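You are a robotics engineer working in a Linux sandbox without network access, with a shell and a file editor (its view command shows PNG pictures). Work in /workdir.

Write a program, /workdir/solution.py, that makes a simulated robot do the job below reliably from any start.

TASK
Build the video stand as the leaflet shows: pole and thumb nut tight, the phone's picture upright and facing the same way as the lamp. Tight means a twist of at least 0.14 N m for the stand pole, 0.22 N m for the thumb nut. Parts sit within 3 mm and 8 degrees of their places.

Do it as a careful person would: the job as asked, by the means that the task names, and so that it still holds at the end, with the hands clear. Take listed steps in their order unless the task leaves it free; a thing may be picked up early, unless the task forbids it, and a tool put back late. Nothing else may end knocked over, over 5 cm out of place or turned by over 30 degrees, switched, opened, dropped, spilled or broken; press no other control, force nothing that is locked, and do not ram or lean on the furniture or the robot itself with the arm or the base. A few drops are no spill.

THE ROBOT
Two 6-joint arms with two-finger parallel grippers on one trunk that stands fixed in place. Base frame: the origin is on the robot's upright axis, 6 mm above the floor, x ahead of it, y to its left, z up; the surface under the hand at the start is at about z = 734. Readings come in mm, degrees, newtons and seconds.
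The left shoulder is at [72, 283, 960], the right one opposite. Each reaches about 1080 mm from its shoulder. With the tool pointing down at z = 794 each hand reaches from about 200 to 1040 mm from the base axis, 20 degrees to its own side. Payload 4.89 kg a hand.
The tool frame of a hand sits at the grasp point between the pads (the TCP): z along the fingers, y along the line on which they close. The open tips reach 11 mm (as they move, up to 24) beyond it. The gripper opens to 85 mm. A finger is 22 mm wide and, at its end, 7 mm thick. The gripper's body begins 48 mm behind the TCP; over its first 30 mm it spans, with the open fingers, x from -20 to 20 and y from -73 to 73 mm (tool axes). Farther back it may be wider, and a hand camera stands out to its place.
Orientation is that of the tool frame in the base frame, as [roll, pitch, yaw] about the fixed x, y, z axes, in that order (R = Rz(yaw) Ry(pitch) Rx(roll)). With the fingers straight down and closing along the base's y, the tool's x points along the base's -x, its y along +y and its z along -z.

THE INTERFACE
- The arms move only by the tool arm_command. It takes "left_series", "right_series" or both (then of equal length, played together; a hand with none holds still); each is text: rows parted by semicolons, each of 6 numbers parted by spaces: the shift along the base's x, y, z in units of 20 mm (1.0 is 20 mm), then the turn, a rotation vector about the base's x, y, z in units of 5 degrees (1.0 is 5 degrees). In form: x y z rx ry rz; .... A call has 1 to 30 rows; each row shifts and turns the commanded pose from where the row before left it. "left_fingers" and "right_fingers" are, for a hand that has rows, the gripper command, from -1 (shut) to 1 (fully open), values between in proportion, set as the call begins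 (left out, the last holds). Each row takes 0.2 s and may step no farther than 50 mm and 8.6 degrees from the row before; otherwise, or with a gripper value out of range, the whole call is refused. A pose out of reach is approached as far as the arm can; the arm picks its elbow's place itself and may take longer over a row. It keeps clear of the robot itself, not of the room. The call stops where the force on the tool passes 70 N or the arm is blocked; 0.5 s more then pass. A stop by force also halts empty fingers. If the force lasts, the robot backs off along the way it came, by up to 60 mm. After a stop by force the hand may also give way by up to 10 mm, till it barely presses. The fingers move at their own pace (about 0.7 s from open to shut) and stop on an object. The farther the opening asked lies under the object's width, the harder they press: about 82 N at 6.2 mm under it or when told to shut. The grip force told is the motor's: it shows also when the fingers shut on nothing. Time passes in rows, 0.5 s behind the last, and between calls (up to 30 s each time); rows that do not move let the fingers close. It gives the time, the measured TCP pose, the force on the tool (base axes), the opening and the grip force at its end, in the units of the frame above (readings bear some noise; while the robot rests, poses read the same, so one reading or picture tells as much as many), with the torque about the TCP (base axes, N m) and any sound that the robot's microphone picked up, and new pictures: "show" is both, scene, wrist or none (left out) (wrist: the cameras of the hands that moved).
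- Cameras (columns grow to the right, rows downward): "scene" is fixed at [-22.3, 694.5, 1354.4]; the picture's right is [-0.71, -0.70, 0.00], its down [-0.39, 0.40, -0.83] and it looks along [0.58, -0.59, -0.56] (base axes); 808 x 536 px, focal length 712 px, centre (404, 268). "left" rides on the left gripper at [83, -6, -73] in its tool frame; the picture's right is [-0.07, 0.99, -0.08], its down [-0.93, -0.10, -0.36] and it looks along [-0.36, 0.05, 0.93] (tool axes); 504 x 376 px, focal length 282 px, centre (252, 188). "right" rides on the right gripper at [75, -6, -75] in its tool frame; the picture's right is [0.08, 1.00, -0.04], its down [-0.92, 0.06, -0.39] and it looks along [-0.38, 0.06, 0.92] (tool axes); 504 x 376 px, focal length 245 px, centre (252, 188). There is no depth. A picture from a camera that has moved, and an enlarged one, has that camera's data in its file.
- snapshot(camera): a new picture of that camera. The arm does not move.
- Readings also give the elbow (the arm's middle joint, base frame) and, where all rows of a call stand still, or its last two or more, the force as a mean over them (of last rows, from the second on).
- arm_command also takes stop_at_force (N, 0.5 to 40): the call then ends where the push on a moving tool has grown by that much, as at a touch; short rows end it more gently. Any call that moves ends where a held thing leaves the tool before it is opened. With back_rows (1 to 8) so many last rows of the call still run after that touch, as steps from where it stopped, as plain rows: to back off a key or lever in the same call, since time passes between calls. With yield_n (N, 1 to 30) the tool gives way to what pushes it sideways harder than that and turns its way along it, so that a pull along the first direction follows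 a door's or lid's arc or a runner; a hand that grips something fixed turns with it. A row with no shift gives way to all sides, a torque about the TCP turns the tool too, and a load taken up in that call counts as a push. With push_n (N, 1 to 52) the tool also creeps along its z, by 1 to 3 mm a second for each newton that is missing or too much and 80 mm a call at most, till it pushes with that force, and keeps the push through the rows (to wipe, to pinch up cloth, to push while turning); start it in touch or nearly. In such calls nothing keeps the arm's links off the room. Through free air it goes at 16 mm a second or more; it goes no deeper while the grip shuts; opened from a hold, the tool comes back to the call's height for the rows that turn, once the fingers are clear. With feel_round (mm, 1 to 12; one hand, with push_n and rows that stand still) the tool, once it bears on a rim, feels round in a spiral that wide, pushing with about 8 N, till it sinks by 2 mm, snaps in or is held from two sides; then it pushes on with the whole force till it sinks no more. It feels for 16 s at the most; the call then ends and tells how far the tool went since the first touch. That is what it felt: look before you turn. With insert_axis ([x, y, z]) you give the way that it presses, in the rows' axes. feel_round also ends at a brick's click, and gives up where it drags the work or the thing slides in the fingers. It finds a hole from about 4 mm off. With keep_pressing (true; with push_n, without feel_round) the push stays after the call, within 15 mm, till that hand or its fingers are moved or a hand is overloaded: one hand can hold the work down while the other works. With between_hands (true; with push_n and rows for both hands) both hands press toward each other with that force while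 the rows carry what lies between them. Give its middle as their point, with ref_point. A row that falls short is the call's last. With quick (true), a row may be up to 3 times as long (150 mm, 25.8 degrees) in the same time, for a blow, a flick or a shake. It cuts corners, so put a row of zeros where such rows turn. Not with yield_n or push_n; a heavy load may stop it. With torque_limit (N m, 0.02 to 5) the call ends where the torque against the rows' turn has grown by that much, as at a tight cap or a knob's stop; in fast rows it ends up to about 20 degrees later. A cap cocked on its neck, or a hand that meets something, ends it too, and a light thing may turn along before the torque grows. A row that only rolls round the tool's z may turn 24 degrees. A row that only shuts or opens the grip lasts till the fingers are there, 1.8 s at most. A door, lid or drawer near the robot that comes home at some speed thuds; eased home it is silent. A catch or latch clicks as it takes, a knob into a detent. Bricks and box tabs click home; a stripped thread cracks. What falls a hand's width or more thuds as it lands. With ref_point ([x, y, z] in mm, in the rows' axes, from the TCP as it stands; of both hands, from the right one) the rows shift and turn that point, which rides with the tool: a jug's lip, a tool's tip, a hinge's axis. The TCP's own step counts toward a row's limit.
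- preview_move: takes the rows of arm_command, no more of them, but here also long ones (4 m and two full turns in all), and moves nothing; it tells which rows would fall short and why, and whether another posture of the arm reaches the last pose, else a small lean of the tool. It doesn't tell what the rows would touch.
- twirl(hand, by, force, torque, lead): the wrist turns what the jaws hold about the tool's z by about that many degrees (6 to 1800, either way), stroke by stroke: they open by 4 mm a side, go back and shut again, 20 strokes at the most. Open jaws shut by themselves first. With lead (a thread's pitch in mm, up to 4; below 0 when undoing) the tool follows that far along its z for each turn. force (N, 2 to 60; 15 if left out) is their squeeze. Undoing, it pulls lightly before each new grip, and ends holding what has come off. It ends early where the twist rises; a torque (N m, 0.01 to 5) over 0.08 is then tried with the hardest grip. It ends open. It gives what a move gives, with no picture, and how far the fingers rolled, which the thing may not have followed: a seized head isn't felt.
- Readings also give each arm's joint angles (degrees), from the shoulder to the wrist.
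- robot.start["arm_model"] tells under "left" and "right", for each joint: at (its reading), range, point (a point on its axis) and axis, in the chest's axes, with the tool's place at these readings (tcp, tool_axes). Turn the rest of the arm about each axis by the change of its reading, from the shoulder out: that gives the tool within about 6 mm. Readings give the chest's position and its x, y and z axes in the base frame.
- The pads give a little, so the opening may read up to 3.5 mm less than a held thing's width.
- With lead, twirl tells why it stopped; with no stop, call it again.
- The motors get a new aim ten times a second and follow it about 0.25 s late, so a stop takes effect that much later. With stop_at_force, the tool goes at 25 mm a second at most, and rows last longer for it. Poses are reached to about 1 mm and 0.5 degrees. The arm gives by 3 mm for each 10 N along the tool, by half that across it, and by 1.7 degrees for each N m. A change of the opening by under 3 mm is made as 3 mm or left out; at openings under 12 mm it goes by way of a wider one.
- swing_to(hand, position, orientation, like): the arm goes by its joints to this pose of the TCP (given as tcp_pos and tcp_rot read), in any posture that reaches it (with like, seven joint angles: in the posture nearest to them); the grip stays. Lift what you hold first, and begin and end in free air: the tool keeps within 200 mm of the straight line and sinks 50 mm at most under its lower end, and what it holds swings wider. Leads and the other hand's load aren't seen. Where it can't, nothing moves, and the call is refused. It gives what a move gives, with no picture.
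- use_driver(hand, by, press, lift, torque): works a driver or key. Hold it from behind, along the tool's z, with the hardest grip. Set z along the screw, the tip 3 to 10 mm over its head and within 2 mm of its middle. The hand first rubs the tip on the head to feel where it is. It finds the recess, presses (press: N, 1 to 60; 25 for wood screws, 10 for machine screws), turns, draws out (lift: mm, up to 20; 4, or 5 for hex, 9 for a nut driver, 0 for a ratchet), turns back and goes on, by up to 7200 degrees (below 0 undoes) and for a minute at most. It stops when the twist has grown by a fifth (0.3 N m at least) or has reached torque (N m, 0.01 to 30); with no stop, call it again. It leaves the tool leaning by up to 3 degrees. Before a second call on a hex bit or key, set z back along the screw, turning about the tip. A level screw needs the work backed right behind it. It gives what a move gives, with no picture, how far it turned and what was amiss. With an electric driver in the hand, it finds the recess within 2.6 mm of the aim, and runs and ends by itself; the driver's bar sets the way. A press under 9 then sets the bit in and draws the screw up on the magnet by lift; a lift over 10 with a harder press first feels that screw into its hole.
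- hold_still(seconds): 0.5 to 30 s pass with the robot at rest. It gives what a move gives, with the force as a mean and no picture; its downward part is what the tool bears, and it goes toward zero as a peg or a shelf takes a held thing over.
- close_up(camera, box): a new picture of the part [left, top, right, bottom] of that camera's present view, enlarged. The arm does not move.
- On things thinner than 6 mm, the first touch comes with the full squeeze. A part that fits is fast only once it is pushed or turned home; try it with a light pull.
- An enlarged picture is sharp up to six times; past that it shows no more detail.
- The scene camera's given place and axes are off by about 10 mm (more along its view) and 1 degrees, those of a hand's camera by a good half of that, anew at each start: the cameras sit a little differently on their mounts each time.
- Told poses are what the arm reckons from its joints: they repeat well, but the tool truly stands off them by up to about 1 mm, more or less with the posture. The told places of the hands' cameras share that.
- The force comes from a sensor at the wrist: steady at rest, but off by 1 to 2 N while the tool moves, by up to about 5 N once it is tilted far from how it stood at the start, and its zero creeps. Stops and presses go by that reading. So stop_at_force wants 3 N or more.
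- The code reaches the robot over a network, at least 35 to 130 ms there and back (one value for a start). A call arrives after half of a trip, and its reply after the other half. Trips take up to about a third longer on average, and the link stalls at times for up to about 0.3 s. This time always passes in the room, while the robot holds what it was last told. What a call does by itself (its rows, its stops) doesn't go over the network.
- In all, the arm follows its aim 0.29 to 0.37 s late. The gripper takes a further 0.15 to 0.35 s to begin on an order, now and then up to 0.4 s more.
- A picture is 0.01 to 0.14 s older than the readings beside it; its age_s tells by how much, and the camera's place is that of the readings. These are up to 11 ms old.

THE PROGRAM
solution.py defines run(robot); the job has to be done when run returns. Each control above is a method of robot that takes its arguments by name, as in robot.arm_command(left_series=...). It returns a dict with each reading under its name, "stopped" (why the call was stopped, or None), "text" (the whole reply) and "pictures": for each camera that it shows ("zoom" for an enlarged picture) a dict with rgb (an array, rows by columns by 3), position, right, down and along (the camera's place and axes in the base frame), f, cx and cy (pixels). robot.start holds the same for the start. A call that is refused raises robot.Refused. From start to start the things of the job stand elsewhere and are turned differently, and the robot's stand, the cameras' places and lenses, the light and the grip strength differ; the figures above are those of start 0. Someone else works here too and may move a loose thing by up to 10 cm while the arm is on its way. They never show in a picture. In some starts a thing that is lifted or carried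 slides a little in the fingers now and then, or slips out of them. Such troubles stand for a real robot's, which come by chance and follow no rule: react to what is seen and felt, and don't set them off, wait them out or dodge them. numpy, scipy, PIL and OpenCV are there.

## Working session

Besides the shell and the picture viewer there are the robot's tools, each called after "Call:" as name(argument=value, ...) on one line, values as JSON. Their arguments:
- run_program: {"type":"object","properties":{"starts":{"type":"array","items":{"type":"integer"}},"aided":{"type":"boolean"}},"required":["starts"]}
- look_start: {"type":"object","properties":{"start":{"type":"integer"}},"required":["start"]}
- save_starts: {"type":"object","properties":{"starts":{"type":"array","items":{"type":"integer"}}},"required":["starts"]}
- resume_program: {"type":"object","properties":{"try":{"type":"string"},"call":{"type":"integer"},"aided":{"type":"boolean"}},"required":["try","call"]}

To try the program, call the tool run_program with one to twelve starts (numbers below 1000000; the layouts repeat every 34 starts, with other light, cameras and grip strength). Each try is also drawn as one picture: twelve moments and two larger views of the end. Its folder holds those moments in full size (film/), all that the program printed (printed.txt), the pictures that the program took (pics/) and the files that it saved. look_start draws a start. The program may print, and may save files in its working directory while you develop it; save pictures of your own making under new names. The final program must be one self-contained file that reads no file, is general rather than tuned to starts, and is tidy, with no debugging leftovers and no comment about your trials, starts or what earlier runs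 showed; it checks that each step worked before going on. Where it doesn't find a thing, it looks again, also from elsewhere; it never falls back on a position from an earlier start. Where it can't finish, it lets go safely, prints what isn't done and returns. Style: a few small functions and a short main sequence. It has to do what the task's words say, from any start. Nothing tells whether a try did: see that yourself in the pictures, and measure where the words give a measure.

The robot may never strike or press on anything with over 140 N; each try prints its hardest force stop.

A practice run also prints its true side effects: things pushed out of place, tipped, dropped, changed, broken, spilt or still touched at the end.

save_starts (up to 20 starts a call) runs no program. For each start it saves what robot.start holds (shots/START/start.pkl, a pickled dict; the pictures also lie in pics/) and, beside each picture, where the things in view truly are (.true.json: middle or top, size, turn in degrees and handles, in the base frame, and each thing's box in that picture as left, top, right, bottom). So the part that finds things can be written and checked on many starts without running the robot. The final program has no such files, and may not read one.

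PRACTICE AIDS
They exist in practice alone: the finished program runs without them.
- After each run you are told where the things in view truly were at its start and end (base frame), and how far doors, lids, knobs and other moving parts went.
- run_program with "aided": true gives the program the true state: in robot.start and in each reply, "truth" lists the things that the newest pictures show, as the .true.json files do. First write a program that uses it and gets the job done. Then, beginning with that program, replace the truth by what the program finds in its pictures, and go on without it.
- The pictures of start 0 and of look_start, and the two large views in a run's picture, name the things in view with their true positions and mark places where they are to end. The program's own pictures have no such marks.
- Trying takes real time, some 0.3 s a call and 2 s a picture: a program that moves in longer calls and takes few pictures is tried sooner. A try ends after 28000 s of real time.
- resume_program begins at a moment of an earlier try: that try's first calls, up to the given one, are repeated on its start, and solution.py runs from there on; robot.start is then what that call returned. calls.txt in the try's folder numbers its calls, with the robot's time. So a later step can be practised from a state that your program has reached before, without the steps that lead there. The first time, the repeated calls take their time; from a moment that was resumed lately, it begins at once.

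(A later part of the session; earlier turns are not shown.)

```bash
cd /workdir && cat src/h_handle.py src/i_main.py
```

```text
# ---------------------------------------------------------------- handling the parts

HOVER = 26          # how far over its seat's rim a part is measured; it may have slid down in the fingers
TOUCH = 4           # the force at which a lowered part counts as resting
SNUG = 0.08         # the twist, in N m, that tells that a thread is run down
PITCH = 1.25
WRIST_END = 155     # how far the wrist may roll


def let_go(arm, distance=APPROACH):
    arm.load = None
    arm.fingers(wide_enough(arm.opening))
    arm.move(arm.aim @ pose(-Z * distance), step=10)


def close_on(part, plan):
    arm = plan.arm
    arm.fingers(plan.width - plan.squeeze)
    if part.kind is not WINDSCREEN and not max(plan.width - 4.5, 1) < arm.opening < plan.width + 2:
        let_go(arm)
        raise Setback(f"the fingers missed the {part.name}")
    arm.take(part, plan.hold)


def grasp(bench, part, plan):
    arm, tool = plan.arm, part.pose @ inv(plan.hold)
    bench.set_fingers(arm, plan.opening)
    bench.go(arm, tool @ pose(-Z * APPROACH))
    seen, view = replace(part), bench.close_view(arm, part.middle, 2 * part.shape.radius + 30)
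    score, = fit([[seen]], [view], bench.things(), (3, 2, 1.5), level=[seen])
    if score < 0.7 * LIKELY or norm(view.project(seen.middle) - view.project(part.middle)) * view.grain > 4:
        raise Setback(f"the {part.name} is no longer where it was")
    arm.reach(tool @ pose(-Z * (APPROACH - 6)))
    arm.move(arm.aim @ pose(Z * (APPROACH - 6)), stop_at_force=8)
    if not arm.near(tool):
        arm.move(tool @ pose(-Z * APPROACH))
        raise Setback(f"the fingers met something beside the {part.name}")
    close_on(part, plan)


def pick_up(bench, part, plan):
    bench.park(bench.other(plan.arm))
    grasp(bench, part, plan)
    way_out = part.pose[:3, 2] if part.pose[2, 2] > 0.98 else Z
    plan.arm.move(pose(way_out * max(25, part.kind.depth + 8)) @ plan.arm.aim, step=5, stop_at_force=8)


def hover(bench, arm, target, depth):
    """Brings the held part over the target, and the other hand's camera to where it sees it from another side."""
    part = arm.load
    bench.go(arm, pose(Z * (depth + HOVER)) @ target @ inv(arm.hold))
    low = part.shape.cloud[(part.shape.cloud[:, 2] < 11) & (np.abs(part.shape.cloud[:, 0]) < 40)]
    for share in 0.55, 0.35, 0.15:
        if go_and_see(bench, bench.other(arm), put(part.frame, thinned(low, 60)), [arm.eye], (68, 55), 270, share):
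            break


def measure(bench, arm, *groups):
    """Measures how the part sits in the hand, and the groups of things under it, with both hands' cameras.

    The part may have slid or swung between the pads, but it can't lean towards one of them.
    """
    part, others = arm.load, bench.things()
    views = [bench.close_view(each, part.pose[:3, 3] - HOVER / 2 * Z, 1.2 * part.shape.radius + 75) for each in bench.arms]
    downhill, locked = unit(arm.tool[:3, 1] * arm.tool[2, 1] - Z), np.cross(arm.tool[:3, 1], part.pose[:3, 2])
    taken = arm.tool @ arm.first_hold

    def worth(guess):
        score, = fit([[guess]], views, others, ROUNDS[1:], locked=locked)
        return score - (norm((guess.pose - taken)[:3, 3]) + angle_between(guess.pose[:3, 2], taken[:3, 2])) / 500
    seen = max([replace(part)] + [replace(part, pose=pose(downhill * slide) @ taken) for slide in range(0, 25, 6)], key=worth)
    if min(fit([[seen], *groups], views, others, ROUNDS[1:] + (1, 1), level=bench.parts, locked=locked)) < 0.7 * LIKELY:
        raise Setback(f"the {part.name} and its place don't look as they should")
    part.pose, arm.hold = seen.pose, inv(arm.tool) @ seen.pose


def lower(arm, target, depth):
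    """Lowers the held part straight onto the target; gives how far above that it came to rest."""
    above = pose(Z * (depth + 4)) @ target @ inv(arm.hold)
    arm.reach(above, step=5, stop_at_force=2 * TOUCH)
    if arm.near(above):
        arm.move(pose(-Z * (depth + 7)) @ arm.aim, step=1.5, stop_at_force=TOUCH)
    return (arm.load.pose - target)[2, 3]


def set_down(bench, arm, target):
    part = arm.load
    hover(bench, arm, target, 10)
    with suppress(Setback):
        measure(bench, arm)
    lower(arm, target, 10)
    let_go(arm)
    part.pose = target


def shove(bench, part, arm, tool, shift):
    bench.park(bench.other(arm))
    bench.set_fingers(arm, 0)
    bench.go(arm, tool @ pose(-Z * APPROACH))
    if not arm.move(tool, stop_at_force=8):
        arm.move(pose(shift) @ tool, step=5, stop_at_force=8)
        part.pose = pose((arm.tool - tool)[:3, 3] - 5 * unit(shift)) @ part.pose
        arm.move(tool, step=20)
    arm.move(tool @ pose(-Z * APPROACH), step=10)
    arm.barred.append(arm.aim)


def hand_over(bench, part, first, second):
    pick_up(bench, part, first)
    bench.go(first.arm, first.target @ inv(first.hold))
    bench.set_fingers(second.arm, second.opening)
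    bench.go(second.arm, part.pose @ inv(second.hold) @ pose(-Z * 2 * APPROACH))
    measure(bench, first.arm)
    grasp(bench, part, second)
    let_go(first.arm, 2 * APPROACH)


def catch_thread(bench, arm, slack):
    """Presses the held part onto its thread and turns it about its own axis.

    Tells whether a light pull is then held back, or loads the hand beyond the slack force that it felt in free air.
    """
    def clockwise(angle):
        return [turned(arm.aim, -Z * turn, arm.load.middle) for turn in np.linspace(0, angle, int(abs(angle)) // 8 + 2)]
    bench.park(bench.other(arm))
    arm.follow(clockwise(min(0, WRIST_END - 180 - arm.roll)))
    arm.follow(clockwise(180), push_n=6, torque_limit=SNUG)
    arm.ease()
    rest = arm.aim
    arm.move(pose(Z * 4.5) @ rest, step=1)
    if caught := arm.force[2] < slack - 2.5 or (arm.tool - rest)[2, 3] < 1:
        arm.move(rest, step=1)
    return caught


def insert(bench, plan):
    """Puts the held part into its seat and lets go, or starts it on its thread; gives the plan back.

    Where the part lands on the rim, it is measured again and tried a little to the sides; the round holder, whose turn
    shows only at its peg, is tried a little turned instead.
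    """
    arm, part = plan.arm, plan.arm.load
    depth = part.kind.depth * part.size
    on_parent, across = inv(part.parent.pose) @ plan.target, 1.3 * plan.hold[1, :3]
    shifts = [pose(shift) for shift in (0 * Z, 0 * Z, np.cross(across, Z), np.cross(Z, across), across, -across)]
    for nudge in [pose(turn=Z * turn) for turn in (0, 5, -5, 0, 10, -10)] if part.kind is HOLDER else shifts:
        hover(bench, arm, part.parent.pose @ on_parent, depth)
        measure(bench, arm, bench.stand(part.parent))
        above, slack = arm.aim, arm.force[2]
        short = lower(arm, part.parent.pose @ on_parent @ nudge, depth)
        if short < 2.5 and not part.kind.torque:
            let_go(arm)
            return plan
        if short < depth + 2 and part.kind.torque and catch_thread(bench, arm, slack):
            return plan
        arm.move(pose(Z * (above - arm.aim)[2, 3]) @ arm.aim, step=8)
    raise Setback(f"the {part.name} did not go in")


def press_home(bench, part):
    """Pushes the part down onto its seat with the tips of the shut fingers."""
    top = part.seats()[0][:3, 3] + Z * (part.shape.corners[:, 2].max() * part.size + tip_reach(0))
    space, tools = Space(bench, bench.things(part)), [pose(top, Z * yaw) @ pose(turn=X * 180) for yaw in range(0, 360, 30)]
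    arm, tool = min(product(bench.arms, tools), key=lambda way: strain(space, way[0], hand_shape(0), way[1], APPROACH))
    bench.set_fingers(arm, 0)
    bench.go(arm, pose(Z * APPROACH) @ tool)
    arm.move(pose(-Z * 5) @ tool, step=1.5, stop_at_force=TOUCH)
    arm.move(pose(Z * APPROACH) @ tool, step=10)


def on_axis(arm, part):
    """The tool's pose, turned as it is, for a deep grip on the part at the end of its thread."""
    grip = part.kind.grips[0]
    level = (grip.point[2] - grip.depths[0]) * part.size + tip_reach(grip.width * part.size)
    return pose(part.seats()[0][:3, 3] + Z * level, Z * heading(arm.tool)) @ pose(turn=X * 180)


def run_down(bench, arm):
    """Spins the part between the fingers down its thread; tells whether it came to a stop."""
    for _ in range(4):
        if arm.read(bench.robot.twirl(hand=arm.side, by=1800, force=30, torque=SNUG, lead=PITCH))["stopped"]:
            return arm.opening > arm.grip
    return False


def tighten(part, plan, torque, push):
    """Grips hard and turns on in small steps, pressing so that the foot stays put; tells whether that torque was felt.

    It gives up once the fingers have slid so far down that they might rub on something else.
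    """
    arm, level = plan.arm, on_axis(plan.arm, part)[2, 3]
    arm.move(pose(Z * (level + 2 - arm.tool[2, 3])) @ arm.aim @ pose(turn=Z * min(0, WRIST_END - 80 - arm.roll)))
    slack = arm.moment[2]
    close_on(part, plan)
    for _ in range(36):
        arm.follow([arm.aim @ pose(turn=Z * (2 if part.kind is NUT else 1))] * 2, push_n=push)
        tight, sunk = arm.moment[2] - slack > torque, arm.tool[2, 3] < level - 2.5
        if tight or sunk:
            break
    arm.ease()
    arm.load = None
    return tight and not sunk


def screw_tight(bench, part, plan):
    """Sets the hand true to the thread, runs the part down, tightens it and lets go; tells whether it got tight."""
    arm, tight = plan.arm, False
    bench.park(bench.other(arm))
    let_go(arm, 0)
    arm.reach(pose(Z * (part.pose - part.seats()[0])[2, 3]) @ on_axis(arm, part))
    for margin, push in (2.2, 18), (2, 26), (1.65, 16), (1.5, 28), (1.25, 22):
        if not run_down(bench, arm) or (tight := tighten(part, plan, margin * part.kind.torque, push)):
            break
    let_go(arm)
    return tight


def sits(bench, part, views):
    """Whether the views show the part in a seat; if so, it counts as fitted."""
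    score, _ = fit([[part], bench.stand(part.parent)], views, bench.things(), ROUNDS[2:] + (1,), level=[part.parent])
    seat = min(part.seats(), key=lambda seat: norm(turn_between(seat, part.pose)))
    if score > 0.7 * LIKELY and alike(part.pose, seat, 2.5, 30) and angle_between(part.pose[:3, 2], Z) < 6:
        part.pose, part.fitted = seat if part.kind is BAR else part.seats()[0], True
    return part.fitted
# ---------------------------------------------------------------- the job

def neighbours(bench, part, within):
    """The loose parts near this one, the nearest first."""
    gaps = {thing: thing.shape.gap(put(inv(thing.frame) @ part.frame, part.shape.cloud)).min()
            for thing in bench.things(bench.board, bench.leaflet, part) if not thing.fitted}
    return sorted((thing for thing in gaps if gaps[thing] < within), key=gaps.get)


def move_away(bench, part):
    """Sets the part down at a roomy place; tells whether there was a way."""
    locate(bench, part)
    if plan := moving_plan(bench, part, part.pose):
        pick_up(bench, part, plan)
        set_down(bench, plan.arm, plan.target)
    return bool(plan)


def rearrange(bench, part, seats):
    """Lays the part down so that it can be taken better; if it can't be taken at all, moves a near neighbour or shoves it."""
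    if part.pose[2, 2] < -0.8:
        plan = first_of(moving_plan(bench, part, pose(turn=axis * 90)) for axis in (X, -X, Y, -Y))
    else:
        plan = first_of(staging_plan(bench, part, seats, attitude) for attitude in (np.eye(4), part.pose))
    if not plan or Space(bench, bench.things(part)).beside(hand_shape(plan.opening), part.pose @ inv(plan.hold)) < 3:
        plan = moving_plan(bench, part, part.pose) or plan
    if plan:
        pick_up(bench, part, plan)
        set_down(bench, plan.arm, plan.target)
    elif not any(move_away(bench, thing) for thing in neighbours(bench, part, 70)):
        if not (way := shoving_plan(bench, part)):
            raise Setback(f"no grip on the {part.name} is within reach")
        shove(bench, part, *way)


def clear_foot(bench):
    """Moves the loose parts away that lie so near the foot that the bar would shut them in."""
    foot, _, bar, *_ = bench.parts
    for thing in neighbours(bench, foot, 22):
        if thing is not bar:
            move_away(bench, thing)


def fetch(bench, part):
    """Gets the part into a hand so that it can be fitted, laying it better first where needed, and gives that plan."""
    for _ in range(4):
        seats = roomiest(bench, part) if part.kind is BAR else part.seats()
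        if plan := direct_plan(bench, part, seats):
            pick_up(bench, part, plan)
            return plan
        if (part.kind.symmetry > 90 or part.pose[2, 2] < -0.5) and (relay := relay_plans(bench, part, seats)):
            hand_over(bench, part, *relay)
            return relay[1]
        rearrange(bench, part, seats)
        locate(bench, part)
    raise Setback(f"the {part.name} can't be taken the way it has to go in")


def put_aside(bench):
    """Lays down what the hands still hold, upright or as it lay; at worst right under where it is."""
    for arm in filter(lambda arm: arm.busy, bench.arms):
        part, space = arm.load, Space(bench, bench.things(arm.load))
        tools = [place @ inv(arm.hold) for attitude in (np.eye(4), arm.source) for place in free_places(bench, part, attitude)]
        for tool in sorted(tools, key=lambda tool: lean(tool) / 10 + strain(space, arm, arm.hand, tool, 25))[:4]:
            with suppress(Setback):
                set_down(bench, arm, tool @ arm.hold)
            if not arm.busy:
                break
        else:
            arm.move(pose(-Z * bench.height(arm.tool[:3, 3])) @ arm.aim, step=5, stop_at_force=TOUCH)
            let_go(arm)


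def regrip(bench, part):
    """Takes hold of a part that is on its thread already, and gives the plan for that."""
    seat = part.seats()[0]
    part.pose = pose(part.middle - replace(part, pose=seat).middle) @ seat
    if not (plan := direct_plan(bench, part, [seat])):
        raise Setback(f"no grip on the {part.name} is within reach")
    grasp(bench, part, plan)
    return plan


def draw_down(bench, part):
    """Takes a soft part that sits askew by its sides and draws it onto its seat."""
    arm = regrip(bench, part).arm
    arm.move(pose(-Z * 3) @ part.seats()[0] @ inv(arm.hold), step=1.5, stop_at_force=TOUCH)
    let_go(arm)


def over_seat(part):
    offset = min((part.middle - replace(part, pose=seat).middle for seat in part.seats()), key=norm)
    return norm(offset[:2]) < 7 and abs(offset[2]) < part.kind.depth + 2


def inspect(bench, part):
    """Whether the part sits in its place, wherever the work on it has pushed the stand."""
    locate_stand(bench)
    part.pose = part.seats()[0]
    return sits(bench, part, close_views(bench, part))


def fit_part(bench, part):
    """One try at fitting the part, from wherever it is; tells whether it worked. What clings to its seat is never lifted."""
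    views = locate(bench, part)
    begun = over_seat(part)
    if part.kind.torque:
        plan = regrip(bench, part) if begun else insert(bench, fetch(bench, part))
        return screw_tight(bench, part, plan) and inspect(bench, part)
    if begun and sits(bench, part, views):
        return True
    if part.kind is not WINDSCREEN:
        insert(bench, fetch(bench, part))
        return sits(bench, part, [bench.close_view(arm, part.middle, 2 * part.shape.radius + 40) for arm in bench.arms])
    if begun:
        draw_down(bench, part)
    else:
        insert(bench, fetch(bench, part))
    press_home(bench, part)
    return inspect(bench, part)


def install(bench, part):
    """Fits the part, or makes sure that it still sits in its place."""
    part.fitted = False
    for arm in bench.arms:
        arm.barred.clear()
    for _ in range(10):
        try:
            put_aside(bench)
            locate_stand(bench)
            if part.kind is BAR:
                clear_foot(bench)
            if fit_part(bench, part):
                return print(f"The {part.name} is in its place.")
            print(f"Trying again: the {part.name} is not fast in its place.")
        except (Setback, bench.robot.Refused) as setback:
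            if part.pose is None:
                raise
            print(f"Trying again: {setback}.")
    raise Setback(f"the {part.name} could not be fitted")


def run(robot):
    bench = Bench(robot)
    topmost = [part for part in bench.parts if not part.kind.torque and all(other.parent is not part for other in bench.parts)]
    try:
        survey(bench)
        for part in bench.parts[1:] + topmost:
            install(bench, part)
        print("The video stand is built.")
    except Exception as trouble:
        print(f"Stopped: {trouble}. Not fitted:", ", ".join(part.name for part in bench.parts if not part.fitted))
        with suppress(Setback):
            put_aside(bench)
    for arm in 2 * bench.arms:
        bench.park(arm)
```

```bash
cd /workdir && cat src/a_geometry.py src/b_parts.py
```

```text
"""Builds the live video stand in the order of its leaflet.

The hand cameras find each part by matching a model of it to their pictures. Grips and paths are chosen for their
clearance, a part is measured again in the hand above its seat, and every step is checked by camera or by force.
Lengths are in mm, angles in degrees and forces in N; a pose is a 4 x 4 matrix, in the base frame unless said.
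"""
from contextlib import suppress
from dataclasses import dataclass, replace
from functools import cached_property, lru_cache, partial
from itertools import islice, pairwise, product

import cv2
import numpy as np
from numpy.linalg import inv, norm
from scipy import ndimage
from scipy.spatial import ConvexHull, KDTree
from scipy.spatial.distance import cdist
from scipy.spatial.transform import Rotation


class Setback(Exception):
    """A step did not go as planned."""


# ---------------------------------------------------------------- geometry

X, Y, Z = np.eye(3)


def pose(shift=(0, 0, 0), turn=(0, 0, 0)):
    matrix = np.eye(4)
    matrix[:3, :3] = cv2.Rodrigues(np.radians(turn))[0]
    matrix[:3, 3] = shift
    return matrix


def put(frame, points):
    return points @ frame[:3, :3].T + frame[:3, 3]


def unit(vectors):
    return vectors / (norm(vectors, axis=-1, keepdims=True) + 1e-12)


def turn_between(start, end):
    """The rotation vector that turns one pose into the other."""
    return Rotation.from_matrix(end[:3, :3] @ start[:3, :3].T).as_rotvec(degrees=True)


def angle_between(a, b):
    return np.degrees(np.arccos(np.clip(unit(a) @ unit(b), -1, 1)))


def alike(a, b, distance, angle):
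    return norm(a[:3, 3] - b[:3, 3]) < distance and norm(turn_between(a, b)) < angle


def heading(frame):
    return np.degrees(np.arctan2(frame[1, 0], frame[0, 0]))


def turned(frame, turn, pivot):
    return pose(pivot, turn) @ pose(-pivot) @ frame


def line(start, end, step=45):
    """Poses on the straight way to the end, each within one row of the one before."""
    shift, turn = end[:3, 3] - start[:3, 3], turn_between(start, end)
    count = int(max(norm(shift) / step, norm(turn) / 8)) + 1
    return [pose(shift * t) @ turned(start, turn * t, start[:3, 3]) for t in np.arange(1, count + 1) / count]


def in_rows(stations):
    """A path through the stations in as few rows as the arm takes."""
    kept = [stations[0]]
    for here, after in pairwise(stations[1:]):
        if len(line(kept[-1], after)) > 2:
            kept.append(here)
    return [tool for a, b in pairwise(kept + stations[-1:]) for tool in line(a, b)]


def best_first(scored):
    return sorted(scored, key=lambda item: -item[0])


def first_of(results):
    return next(filter(None, results), None)


def extent(points):
    return norm(np.ptp(points, axis=0))


def thinned(items, most):
    return items if len(items) <= most else items[np.linspace(0, len(items) - 1, most).astype(int)]


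def box(x, y, z, at=(0, 0)):
    """The corners of a box; x and y are half widths or ranges, z is a range."""
    spans = [(-span, span) if np.isscalar(span) else span for span in (x, y, z)]
    return np.array(list(product(*spans)), float) + (*at, 0)


def rod(*rings, at=(0, 0)):
    """The corners of a round body, from rings of (radius, height)."""
    a = np.linspace(0, 2 * np.pi, 4 * int(2.5 * np.sqrt(rings[0][0])), endpoint=False)
    return np.vstack([np.c_[r * np.cos(a), r * np.sin(a), z + 0 * a] for r, z in rings]) + (*at, 0)


def patch(x, y, z, at=(0, 0)):
    return box(x, y, (z - 0.01, z + 0.02), at)


def spot(radius, z, at=(0, 0)):
    return rod((radius, z - 0.01), (radius, z + 0.02), at=at)


class Shape:
    """A body made of convex solids, each given as (colour, corners)."""

    def __init__(self, *solids):
        self.colours = [colour for colour, _ in solids]
        self.hulls = [ConvexHull(corners) for _, corners in solids]
        self.steps = [np.clip(np.ptp(corners, axis=0).max() / 60, 1.5, 6) for _, corners in solids]
        planes = [np.unique(hull.equations.round(5), axis=0) for hull in self.hulls]
        self.planes = np.vstack(planes)
        self.firsts = np.cumsum([0] + [len(p) for p in planes[:-1]])
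        self.corners = np.vstack([corners for _, corners in solids])
        self.middle = (self.corners.min(0) + self.corners.max(0)) / 2
        self.radius = norm(self.corners - self.middle, axis=1).max()

    @cached_property
    def edges(self):
        """Samples along the edges: points, tangents, the normals of the two faces that meet there, and colours."""
        samples = []
        for hull, step, colour in zip(self.hulls, self.steps, self.colours):
            for (face, k), other in np.ndenumerate(hull.neighbors):
                normals = hull.equations[[face, other], :3]
                a, b = hull.points[np.delete(hull.simplices[face], k)]
                if other > face and normals[0] @ normals[1] < 0.9999 and norm(b - a) > 0.3:
                    count = max(1, round(norm(b - a) / step))
                    samples += [(a + (b - a) * (i + 0.5) / count, unit(b - a), *normals, colour) for i in range(count)]
        return [np.array(column) for column in zip(*samples)]

    @cached_property
    def skin(self):
        """Samples of the outer faces: points, normals and colours."""
        random, samples, colours = np.random.default_rng(0), [], []
        for hull, step, colour in zip(self.hulls, self.steps, self.colours):
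            a, b, c = hull.points[hull.simplices.T]
            areas = norm(np.cross(b - a, c - a), axis=1)
            faces = random.choice(len(areas), int(hull.area / step ** 2 / 3), p=areas / areas.sum())
            points = np.einsum("nk,nkj->nj", random.dirichlet((1, 1, 1), len(faces)), hull.points[hull.simplices[faces]])
            samples.append(np.c_[points, hull.equations[faces, :3]])
            colours += [colour] * len(faces)
        points, normals = np.hsplit(np.vstack(samples), 2)
        outer = self.gap(points + 0.005 * normals) > 0
        return points[outer], normals[outer], np.array(colours)[outer]

    @cached_property
    def cloud(self):
        """Evenly spread points that stand for the body in clearance checks."""
        points = np.vstack([self.corners, self.edges[0], self.skin[0]])
        return points[np.unique((points / 3).round(), axis=0, return_index=True)[1]]

    def gap(self, points):
        """How far each point lies outside the body."""
        heights = self.planes[:, :3] @ points.T + self.planes[:, 3:]
        return np.min([rows.max(0) for rows in np.split(heights, self.firsts[1:])], axis=0)

    def hides(self, points, eye):
        """Whether the body lies between each point and the eye; the eye's own housing does not count."""
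        near = points @ self.planes[:, :3].T + self.planes[:, 3]
        drop = near - (self.planes[:, :3] @ eye + self.planes[:, 3]) + 1e-9
        crossing = near / drop
        enters = np.maximum.reduceat(np.where(drop > 0, crossing, 0), self.firsts, axis=1)
        leaves = np.minimum.reduceat(np.where(drop < 0, crossing, 1), self.firsts, axis=1)
        return (enters < np.minimum(leaves, 1 - 25 / norm(points - eye, axis=1, keepdims=True))).any(1)

    def seen_edges(self, eye, most):
        """Points on the edges that show from the eye, the way out across each and, on the outline, the colour within."""
        points, _, left, right, _ = self.edges
        a, b = ((eye - points) * left).sum(1) > 0, ((eye - points) * right).sum(1) > 0
        chosen = thinned(np.flatnonzero((a != b) | (a & ((left * right).sum(1) < 0.6))), most)
        chosen = chosen[~self.hides(points[chosen] + 0.1 * (left[chosen] + right[chosen]), eye)]
        points, tangents, left, right, colours = (column[chosen] for column in self.edges)
        across = unit(np.cross(tangents, points - eye))
        across *= np.sign((across * (left + right)).sum(1, keepdims=True) + 1e-9)
        return points, across, np.where(self.hides(2 * (points + across) - eye, eye), ANY, colours)

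    def seen_skin(self, eye, most):
        """Points and colours of the coloured faces that show from the eye."""
        points, normals, colours = self.skin
        facing = thinned(np.flatnonzero(((unit(eye - points) * normals).sum(1) > 0.3) & (colours != ANY)), most)
        facing = facing[~self.hides(points[facing] + 0.1 * normals[facing], eye)]
        return points[facing], colours[facing]


# ---------------------------------------------------------------- the parts
# Each model has its origin under its middle or peg, z up and -y to the front. All of a set share one size factor.

DARK, PALE, BEIGE, BLUE, RED, YELLOW, GREEN, ANY = range(8)
ROUND = 15      # the step in which a round part's turn about its own axis is tried
BOARD_HALF, BOARD_TOP = np.array([330, 150]), 12
PEG = box(5.9, 5.9, (0, 11))
BAR_SOCKETS = (-105, 0), (105, 0), (0, -48)
BOARD_SOCKETS = (-268, 90), (-178, 90), (-228, 5), (168, 5), (230, 5)


@dataclass(frozen=True)
class Grip:
    point: tuple            # lies between the pads
    width: float
    yaws: tuple             # lines on which the fingers may close; 0 is the part's x
    depths: tuple           # how far the tips may reach past the point, best first
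    squeeze: float = 8      # how far under the width the fingers are told to go
    roll: float = 0         # 90 where the fingers close along the part's z instead of its y


@dataclass(frozen=True)
class Kind:
    shape: Shape                # the colour of its first solid is what the search goes by
    symmetry: int = 360         # the turn about z after which it looks the same
    rests: tuple = ((0, 0),)    # the tilts about x and y in which it lies still
    grips: tuple = ()
    depth: float = 0            # how far it sinks into or over its seat
    torque: float = 0           # the N m from which it is tight, if it has a thread
    twins: tuple = ()           # turns about its middle after which it looks much the same
    crispness: float = 1        # how clearly its edges show


def rounded(x, y, z, radius):
    """A plate in the x-z plane with round corners."""
    cuts = radius * (1 - np.sin(np.radians([0, 30, 60, 90])))
    return np.vstack([box(x - a, y, (z[0] + b, z[1] - b)) for a, b in zip(cuts, cuts[::-1])])


ALL_ROUND = tuple(range(0, 180, ROUND))
ON_ANY_SIDE = (0, 0), (90, 0), (180, 0)

BOARD = Kind(Shape(
    (BEIGE, box(*BOARD_HALF, (0, BOARD_TOP))), (ANY, rod((16, 12), (16, 24), at=(292, 5))),
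    (ANY, box(23.5, 11.6, (12, 24), (232, -70))), (ANY, box(72.6, 11.8, (12, 26), (232, 94))),
    (ANY, box(36.5, 7, (12, 24), (168, -110))), *[(ANY, box(15.5, 15.5, (12, 23.5), at)) for at in BOARD_SOCKETS],
    *[(ANY, patch(7.3, 7.3, 23.5, at)) for at in BOARD_SOCKETS]))
BOARD_OUTLINE = Kind(Shape((BEIGE, np.r_[box(*BOARD_HALF, (5, 11.8)), box(*BOARD_HALF - 0.2, (5, 12))])))
LEAFLET = Kind(Shape(
    (RED, spot(9.7, 0.04, (105.5, 45.4))), (YELLOW, spot(9.7, 0.04, (167.5, 45.4))), (DARK, spot(34.2, 0, (105.5, 45.4))),
    (ANY, box(210, (0, 297), (-2, 0)))), rests=((60, 0),))
FOOT = Kind(Shape(
    (DARK, rod((58, 2), (58, 12), (54, 16))), (ANY, rod((4, 16), (4, 26), (3, 28)))), ROUND)
POLE = Kind(Shape(
    (DARK, rod((13.1, 22), (13.1, 50))), (PALE, rod((13, 0), (13, 22))), (PALE, rod((13, 50), (13, 58), (12, 59))),
    (ANY, rod((4, 59), (4, 80), (3, 81)))), ROUND, ((0, 0), (90, 0)),
    (Grip((0, 0, 38), 26, ALL_ROUND, (12, 6, 2), squeeze=26),), depth=10, torque=0.14)
BAR = Kind(Shape(
    (DARK, rounded(123, (0, 12), (-16, 16), 6)[:, [0, 2, 1]]), (DARK, box(10, (-38, -16), (0, 12))),
    (ANY, box(10, (-58, -38), (0, 12))), (ANY, spot(4.2, 12)),
    *[(ANY, patch(half, half, 12, at)) for at in BAR_SOCKETS for half in (10, 7.2)]),
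    grips=tuple(Grip((x, 0, 6), 32, (90,), (4,)) for x in (26, -26, 45, -45)), depth=22)
NUT = Kind(Shape(
    (RED, rod((15.9, 4), (15.9, 16))), (RED, rod((10, 0), (10, 4))), (ANY, spot(4.3, 16))), ROUND, (*ON_ANY_SIDE, (28, 0)),
    (Grip((0, 0, 10), 31, ALL_ROUND, (5, 3, 1), squeeze=31),), depth=10, torque=0.22, twins=(X * 180,))
RISER = Kind(Shape(
    (BLUE, box(10, 10, (11, 39.5))), (BLUE, PEG), (ANY, patch(7.25, 7.25, 39.5))), 90, ON_ANY_SIDE,
    (Grip((0, 0, 28), 20, (0, 90), (10, 5, 1)),), depth=11)
CRADLE = Kind(Shape(
    (DARK, box(70.4, 8.55, (11, 31.6))), (DARK, PEG), (DARK, patch(67.8, 6, 31.6))), 180, (*ON_ANY_SIDE, (50, 0), (0, 9)),
    (*[Grip((x, 0, 21.3), 17.1, (90,), (7, 3)) for x in (0, 20, -20)],
     *[Grip((x, 0, 21.3), 20.6, (90,), (6, 2), roll=90) for x in (30, -30, 45, -45)]), depth=11)
HOLDER = Kind(Shape(
    (RED, rod((14, 14), (14, 35), (8, 11))), (ANY, spot(11.9, 35)), (RED, box(5.4, 5.4, (1, 11))),
    (RED, np.r_[box(5.9, 4.9, (1, 11)), box(4.9, 5.9, (1, 11)), box(4.9, 4.9, (0, 11))])), 90, (*ON_ANY_SIDE, (60, 0), (44, 44)),
    (Grip((0, 0, 25), 28, ALL_ROUND, (9, 5, 2)),), depth=11, twins=(Z * 22, Z * 45, Z * 68))
LAMP = Kind(Shape(
    (DARK, box(21, (6, 23.7), (14, 40))), (DARK, box(35, 6, (14, 60))), (DARK, box(35, (-13, 23.7), (11, 14))),
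    (DARK, PEG), (DARK, patch(19.6, (7.4, 22.5), 40)), (PALE, box(29.3, (-6.02, -5.99), (17.5, 57.5))),
    *[(DARK, box(4, (-13, -10.5), (14, 60), (x, 0))) for x in (31, -31)],
    *[(DARK, box(1.7, (-10.5, -6), (14, 58), (x, 0))) for x in (33.3, -33.3)]),
    rests=((0, 0), (21, 0), (-31, 0), (93, 0), (-90, 0), (-131, 0), (180, 0), (0, 21), (0, -21), (0, 90), (0, -90)),
    grips=(Grip((0, 0, 40), 70, (0,), (10, 5, 0)), Grip((0, 0, 52), 12, (90,), (9,)),
           *[Grip((x, 0, 35.5), 49, (90,), (8, 4), roll=90) for x in (20, -20)]), depth=11)
MICROPHONE = Kind(Shape(
    (DARK, rod((10, 1), (10, 44))), (PALE, rod((10, 44), (10, 62), (8, 65)))), ROUND, ON_ANY_SIDE,
    (Grip((0, 0, 48), 20, ALL_ROUND, (10, 5, 1)),), depth=18)
BATTERY = Kind(Shape(
    (GREEN, np.r_[box(17.7, 5, (50, 57)), box(16.7, 6, (50, 57)), box(16.7, 5, (50, 58))]),
    (ANY, np.r_[box(17.7, 5, (0, 50)), box(16.7, 6, (0, 50))])), 180, (*ON_ANY_SIDE, (0, 90)),
    (Grip((0, 0, 46), 35.4, (0,), (6, 2, -1.5)), Grip((0, 0, 46), 12, (90,), (8, -1.5))), depth=24)
DIFFUSER = Kind(Shape(
    (YELLOW, np.r_[box(31, 1.5, (3, 54)), box(28, 1.5, (0, 57))])), 180, ((0, 0), (90, 0)),
    (Grip((0, 0, 51), 3, (90,), (3,)), Grip((0, 0, 16), 62, (0,), (0.5,))), depth=44)
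WINDSCREEN = Kind(Shape(
    (YELLOW, rod((16.5, 0), (16.5, 29), (13, 34), (6, 37)))), ROUND, (*ON_ANY_SIDE, (28, 0)),
    (Grip((0, 0, 25), 33, ALL_ROUND, (8, 4), squeeze=4),), depth=26, crispness=0.7)
PHONE = Kind(Shape(
    (GREEN, rounded(66, 4.2, (0, 64), 7)), (ANY, box(62, (-4.22, -4.19), (3, 61)))), 360, ((0, 0), (90, 0), (-90, 0)),
    (Grip((0, 0, 50), 8.4, (90,), (10,), squeeze=5), *[Grip((x, 0, 32), 64, (90,), (2.5,), roll=90) for x in (40, -40)]),
    depth=14, twins=(Z * 180,))


@dataclass(eq=False)
class Thing:
    name: str
    kind: Kind
    parent: "Thing" = None      # what it is fitted to
    seat: tuple = None          # where its origin then lies on that
    play: int = 360             # the step of the turns about z in which it may sit there
    pose: np.ndarray = None     # None while its place is not known
    size: float = 1.0
    fitted: bool = False

    @property
    def shape(self):
        return self.kind.shape

    @property
    def frame(self):
        """Takes points of the model to the base frame."""
        return self.pose * (self.size, self.size, self.size, 1)

    @property
    def middle(self):
        return put(self.frame, self.shape.middle)

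    def seats(self):
        """All poses in which it sits properly on its parent."""
        return [self.parent.pose @ pose(np.multiply(self.seat, self.size), Z * turn) for turn in range(0, 360, self.play)]


def kit():
    """The parts in the leaflet's order."""
    foot = Thing("stand foot", FOOT, fitted=True)
    pole = Thing("stand pole", POLE, foot, (0, 0, 18.2), ROUND)
    bar = Thing("cross bar", BAR, pole, (0, 0, 59), ROUND)
    nut = Thing("thumb nut", NUT, pole, (0, 0, 71), ROUND)
    lamp_riser = Thing("lamp's riser", RISER, bar, (*BAR_SOCKETS[0], 1), 90)
    mic_riser = Thing("microphone's riser", RISER, bar, (*BAR_SOCKETS[1], 1), 90)
    cradle = Thing("phone cradle", CRADLE, bar, (*BAR_SOCKETS[2], 1), 180)
    holder = Thing("microphone holder", HOLDER, mic_riser, (0, 0, 28.5), 90)
    lamp = Thing("video lamp", LAMP, lamp_riser, (0, 0, 28.5))
    microphone = Thing("microphone", MICROPHONE, holder, (0, 0, 17), ROUND)
    diffuser = Thing("amber diffuser", DIFFUSER, lamp, (0, -8.3, 16), 180)
    battery = Thing("lamp battery", BATTERY, lamp, (0, 15, 16), 180)
    windscreen = Thing("windscreen", WINDSCREEN, microphone, (0, 0, 38.5), ROUND)
    phone = Thing("demo phone", PHONE, cradle, (0, 0, 17.6))
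    return [foot, pole, bar, nut, lamp_riser, mic_riser, cradle, holder, lamp, microphone, diffuser, battery,
            windscreen, phone]
```

```bash
cd /workdir && cp dev/final_v1.py solution.py && cat build.sh && ls dev tools && ls runs/041_start115290 runs/041_start115290/film && cat dev/r115d.py && cat dev/main_y.py && cat start0/pics/000_scene.json | head -50
```

```text
#!/bin/bash
# build.sh            -> final program;  build.sh dev [main]  -> with logging hooks (and another main)
cd /workdir
python - "$@" <<'PY'
import sys,glob
files=sorted(glob.glob('src/*.py'))
core="\n\n\n".join(open(f).read().strip("\n") for f in files)+"\n"
open('dev/core.py','w').write(core+"\n\n"+open('dev/hooks.py').read())
out=core
if len(sys.argv)>1:
    for f in ['dev/hooks.py']+[f'dev/{n}.py' for n in sys.argv[2:]]: out+="\n\n"+open(f).read()
open('solution.py','w').write(out)
compile(out,'solution.py','exec')
PY
python -c "import runpy; runpy.run_path('/workdir/solution.py')['run']" || echo BUILD BROKEN
dev:
base0.py
board.py
board2.py
cal0.py
core.py
dims.pkl
dims.py
exp.py
exp_common.py
fake.py
final_v1.py
geo0.py
hooks.py
main_survey.py
main_x.py
main_y.py
mc.py
off.py
par.sh
r115.py
r115b.py
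r115c.py
r115d.py
r181.py
rec
routes792.pkl
state_r181.pkl
t1.py
t2.py
t3.py
t3.sh
t4.py
t6.py
t7.py
t8.py
t9.py
t_13.py
t_cov.py
t_dbg.py
t_hop.py
t_lock.py
t_nut.py
t_nw.py
t_ph.py
t_shove.py
t_ws.py
t_yaw.py
t_yaw2.py
t_yaw3.py
t_yaw4.py
trace.py

tools:
ed.py
endsheet.py
grid.py
inhand.py
leaf.py
lg.sh
mont.py
room.py
sheet2.py
show.py
truth.py
watch.py
zooms.py
runs/041_start115290:
calls.txt
film
film.png
pics
printed.txt
solution.py

runs/041_start115290/film:
00_0s.png
01_48s.png
02_121s.png
03_191s.png
04_372s.png
05_674s.png
06_924s.png
07_1330s.png
08_1557s.png
09_1915s.png
10_2235s.png
11_2690s.png
from r115c import *
d=pose((1.2,-.4,1))
for p in P: p.pose=None if p.pose is None else d@p.pose
at(arm,tool_of(786)); goal=tool_of(789); end=arm.solve(goal); space=Space(b,b.things(),L)
print('rooms',space.round_hand(arm,arm.aim),space.round_hand(arm,goal))
for (i,(b0,u0)),(j,(b1,u1)) in product(enumerate(DETOURS[:4]),repeat=2):
    if i+j>4: continue
    rise=pose(Z*u0)@arm.aim@pose(-Z*b0); sink=pose(Z*u1)@goal@pose(-Z*b1); f,l=arm.solve(rise,arm.joints),arm.solve(sink,end)
    sw=np.linspace(f,l,int(np.abs(l-f).max()/3)+2); S=[arm.forward(q)[0] for q in sw]
    r=line(arm.aim,rise)+in_rows([rise]+S[1:-1]+[sink])+line(sink,goal)
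    print(i,j,'swing %.0f'%min(space.round_hand(arm,t) for t in S),'in %.0f'%min(space.round_hand(arm,t) for t in line(sink,goal,10)),len(r),detail(r,arm.aim,.15))
from types import SimpleNamespace as NS
st=pickle.load(open('/workdir/shots/115290/start.pkl','rb'))
b=Bench(NS(start=st,Refused=KeyboardInterrupt))
T={t['name']:t for c in ('scene','left','right') for t in (lambda j: j if isinstance(j,list) else j['things'])(json.load(open(f'/workdir/shots/115290/pics/000_{c}.true.json')))}
(T['beige work board'],T['video stand leaflet'])
k=max(T['beige work board']['size'])/660
b.board.size=k; b.board.pose=pose(T['beige work board']['centre'],Z*-99)@pose(-b.board.shape.middle*k)
b.leaflet.pose=pose(T['video stand leaflet']['centre'],Z*-93)@pose(turn=X*60)@pose(-b.leaflet.shape.middle)
for p in b.parts: p.size=k
P=b.parts
P[0].pose=pose((511,-172,756))@pose(-P[0].shape.middle*k)
for p in P[1:11]:
    p.pose=p.seats()[0]; p.fitted=True
    if p.kind is BAR: p.pose=p.pose@pose(turn=Z*-121)
P[12].pose=pose((343,-452,749))@pose(-P[12].shape.middle*k); P[13].pose=pose((525,-342,773),Z*80)@pose(-P[13].shape.middle*k)
([(p.name,p.middle) for p in P[:11]])
arm=b.arms[1]; L=b.arms[0]
def at(a,tool,seed=None): a.tool=a.aim=tool; a.joints=a.solve(tool,seed)
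at(L,L.parks[0])
def tool_of(n): return camera_pose(json.load(open(f'/workdir/runs/041_start115290/pics/{n}_zoom.json')))@inv(arm.mount)
tower=Space(b,[P[5],P[7],P[9]])
def walk(route,tag):
    j=arm.joints; out=[]
    for t in route:
        j2=arm.solve(t,j); j=j if j2 is None else j2
        balls=arm.links(j); d=tower.tree.query(balls)[0]
        out.append((min(s.gap(put(inv(t@f),tower.points)).min() for s,f in arm.bodies), d.min()-LINK_RADIUS, d.argmin()-len(d)))
    out=np.array(out); print(tag,len(route),'hand',out[:,0].min().round(),out[:,0].argmin(),'links',out[:,1].min().round(),out[:,1].argmin(),out[out[:,1].argmin(),2], 'joints',j)
    return out

def run(robot):
    robot=Spy(robot); b.robot=robot
    for a in b.arms: a.robot=robot
    at(arm,tool_of(786)); goal=tool_of(789); end=arm.solve(goal)
    rise=pose(Z*50)@arm.aim; sink=goal; f,l=arm.solve(rise,arm.joints),arm.solve(sink,end)
    sw=np.linspace(f,l,int(np.abs(l-f).max()/3)+2); S=[arm.forward(q)[0] for q in sw]
    r=line(arm.aim,rise)+in_rows([rise]+S[1:-1]+[sink])+line(sink,goal)
    arm.follow(r); log(Spy.last['t'], len(r), arm.tool[:3,3]); b.settle(); truly(b,P[5],P[7],P[9])
{"position": [-22.3, 694.5, 1354.4], "right": [-0.7125, -0.7017, 0.0], "down": [-0.3949, 0.4009, -0.8267], "along": [0.5801, -0.589, -0.5627], "f": 712.1, "cx": 404.0, "cy": 268.0, "age_s": 0.043}
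```

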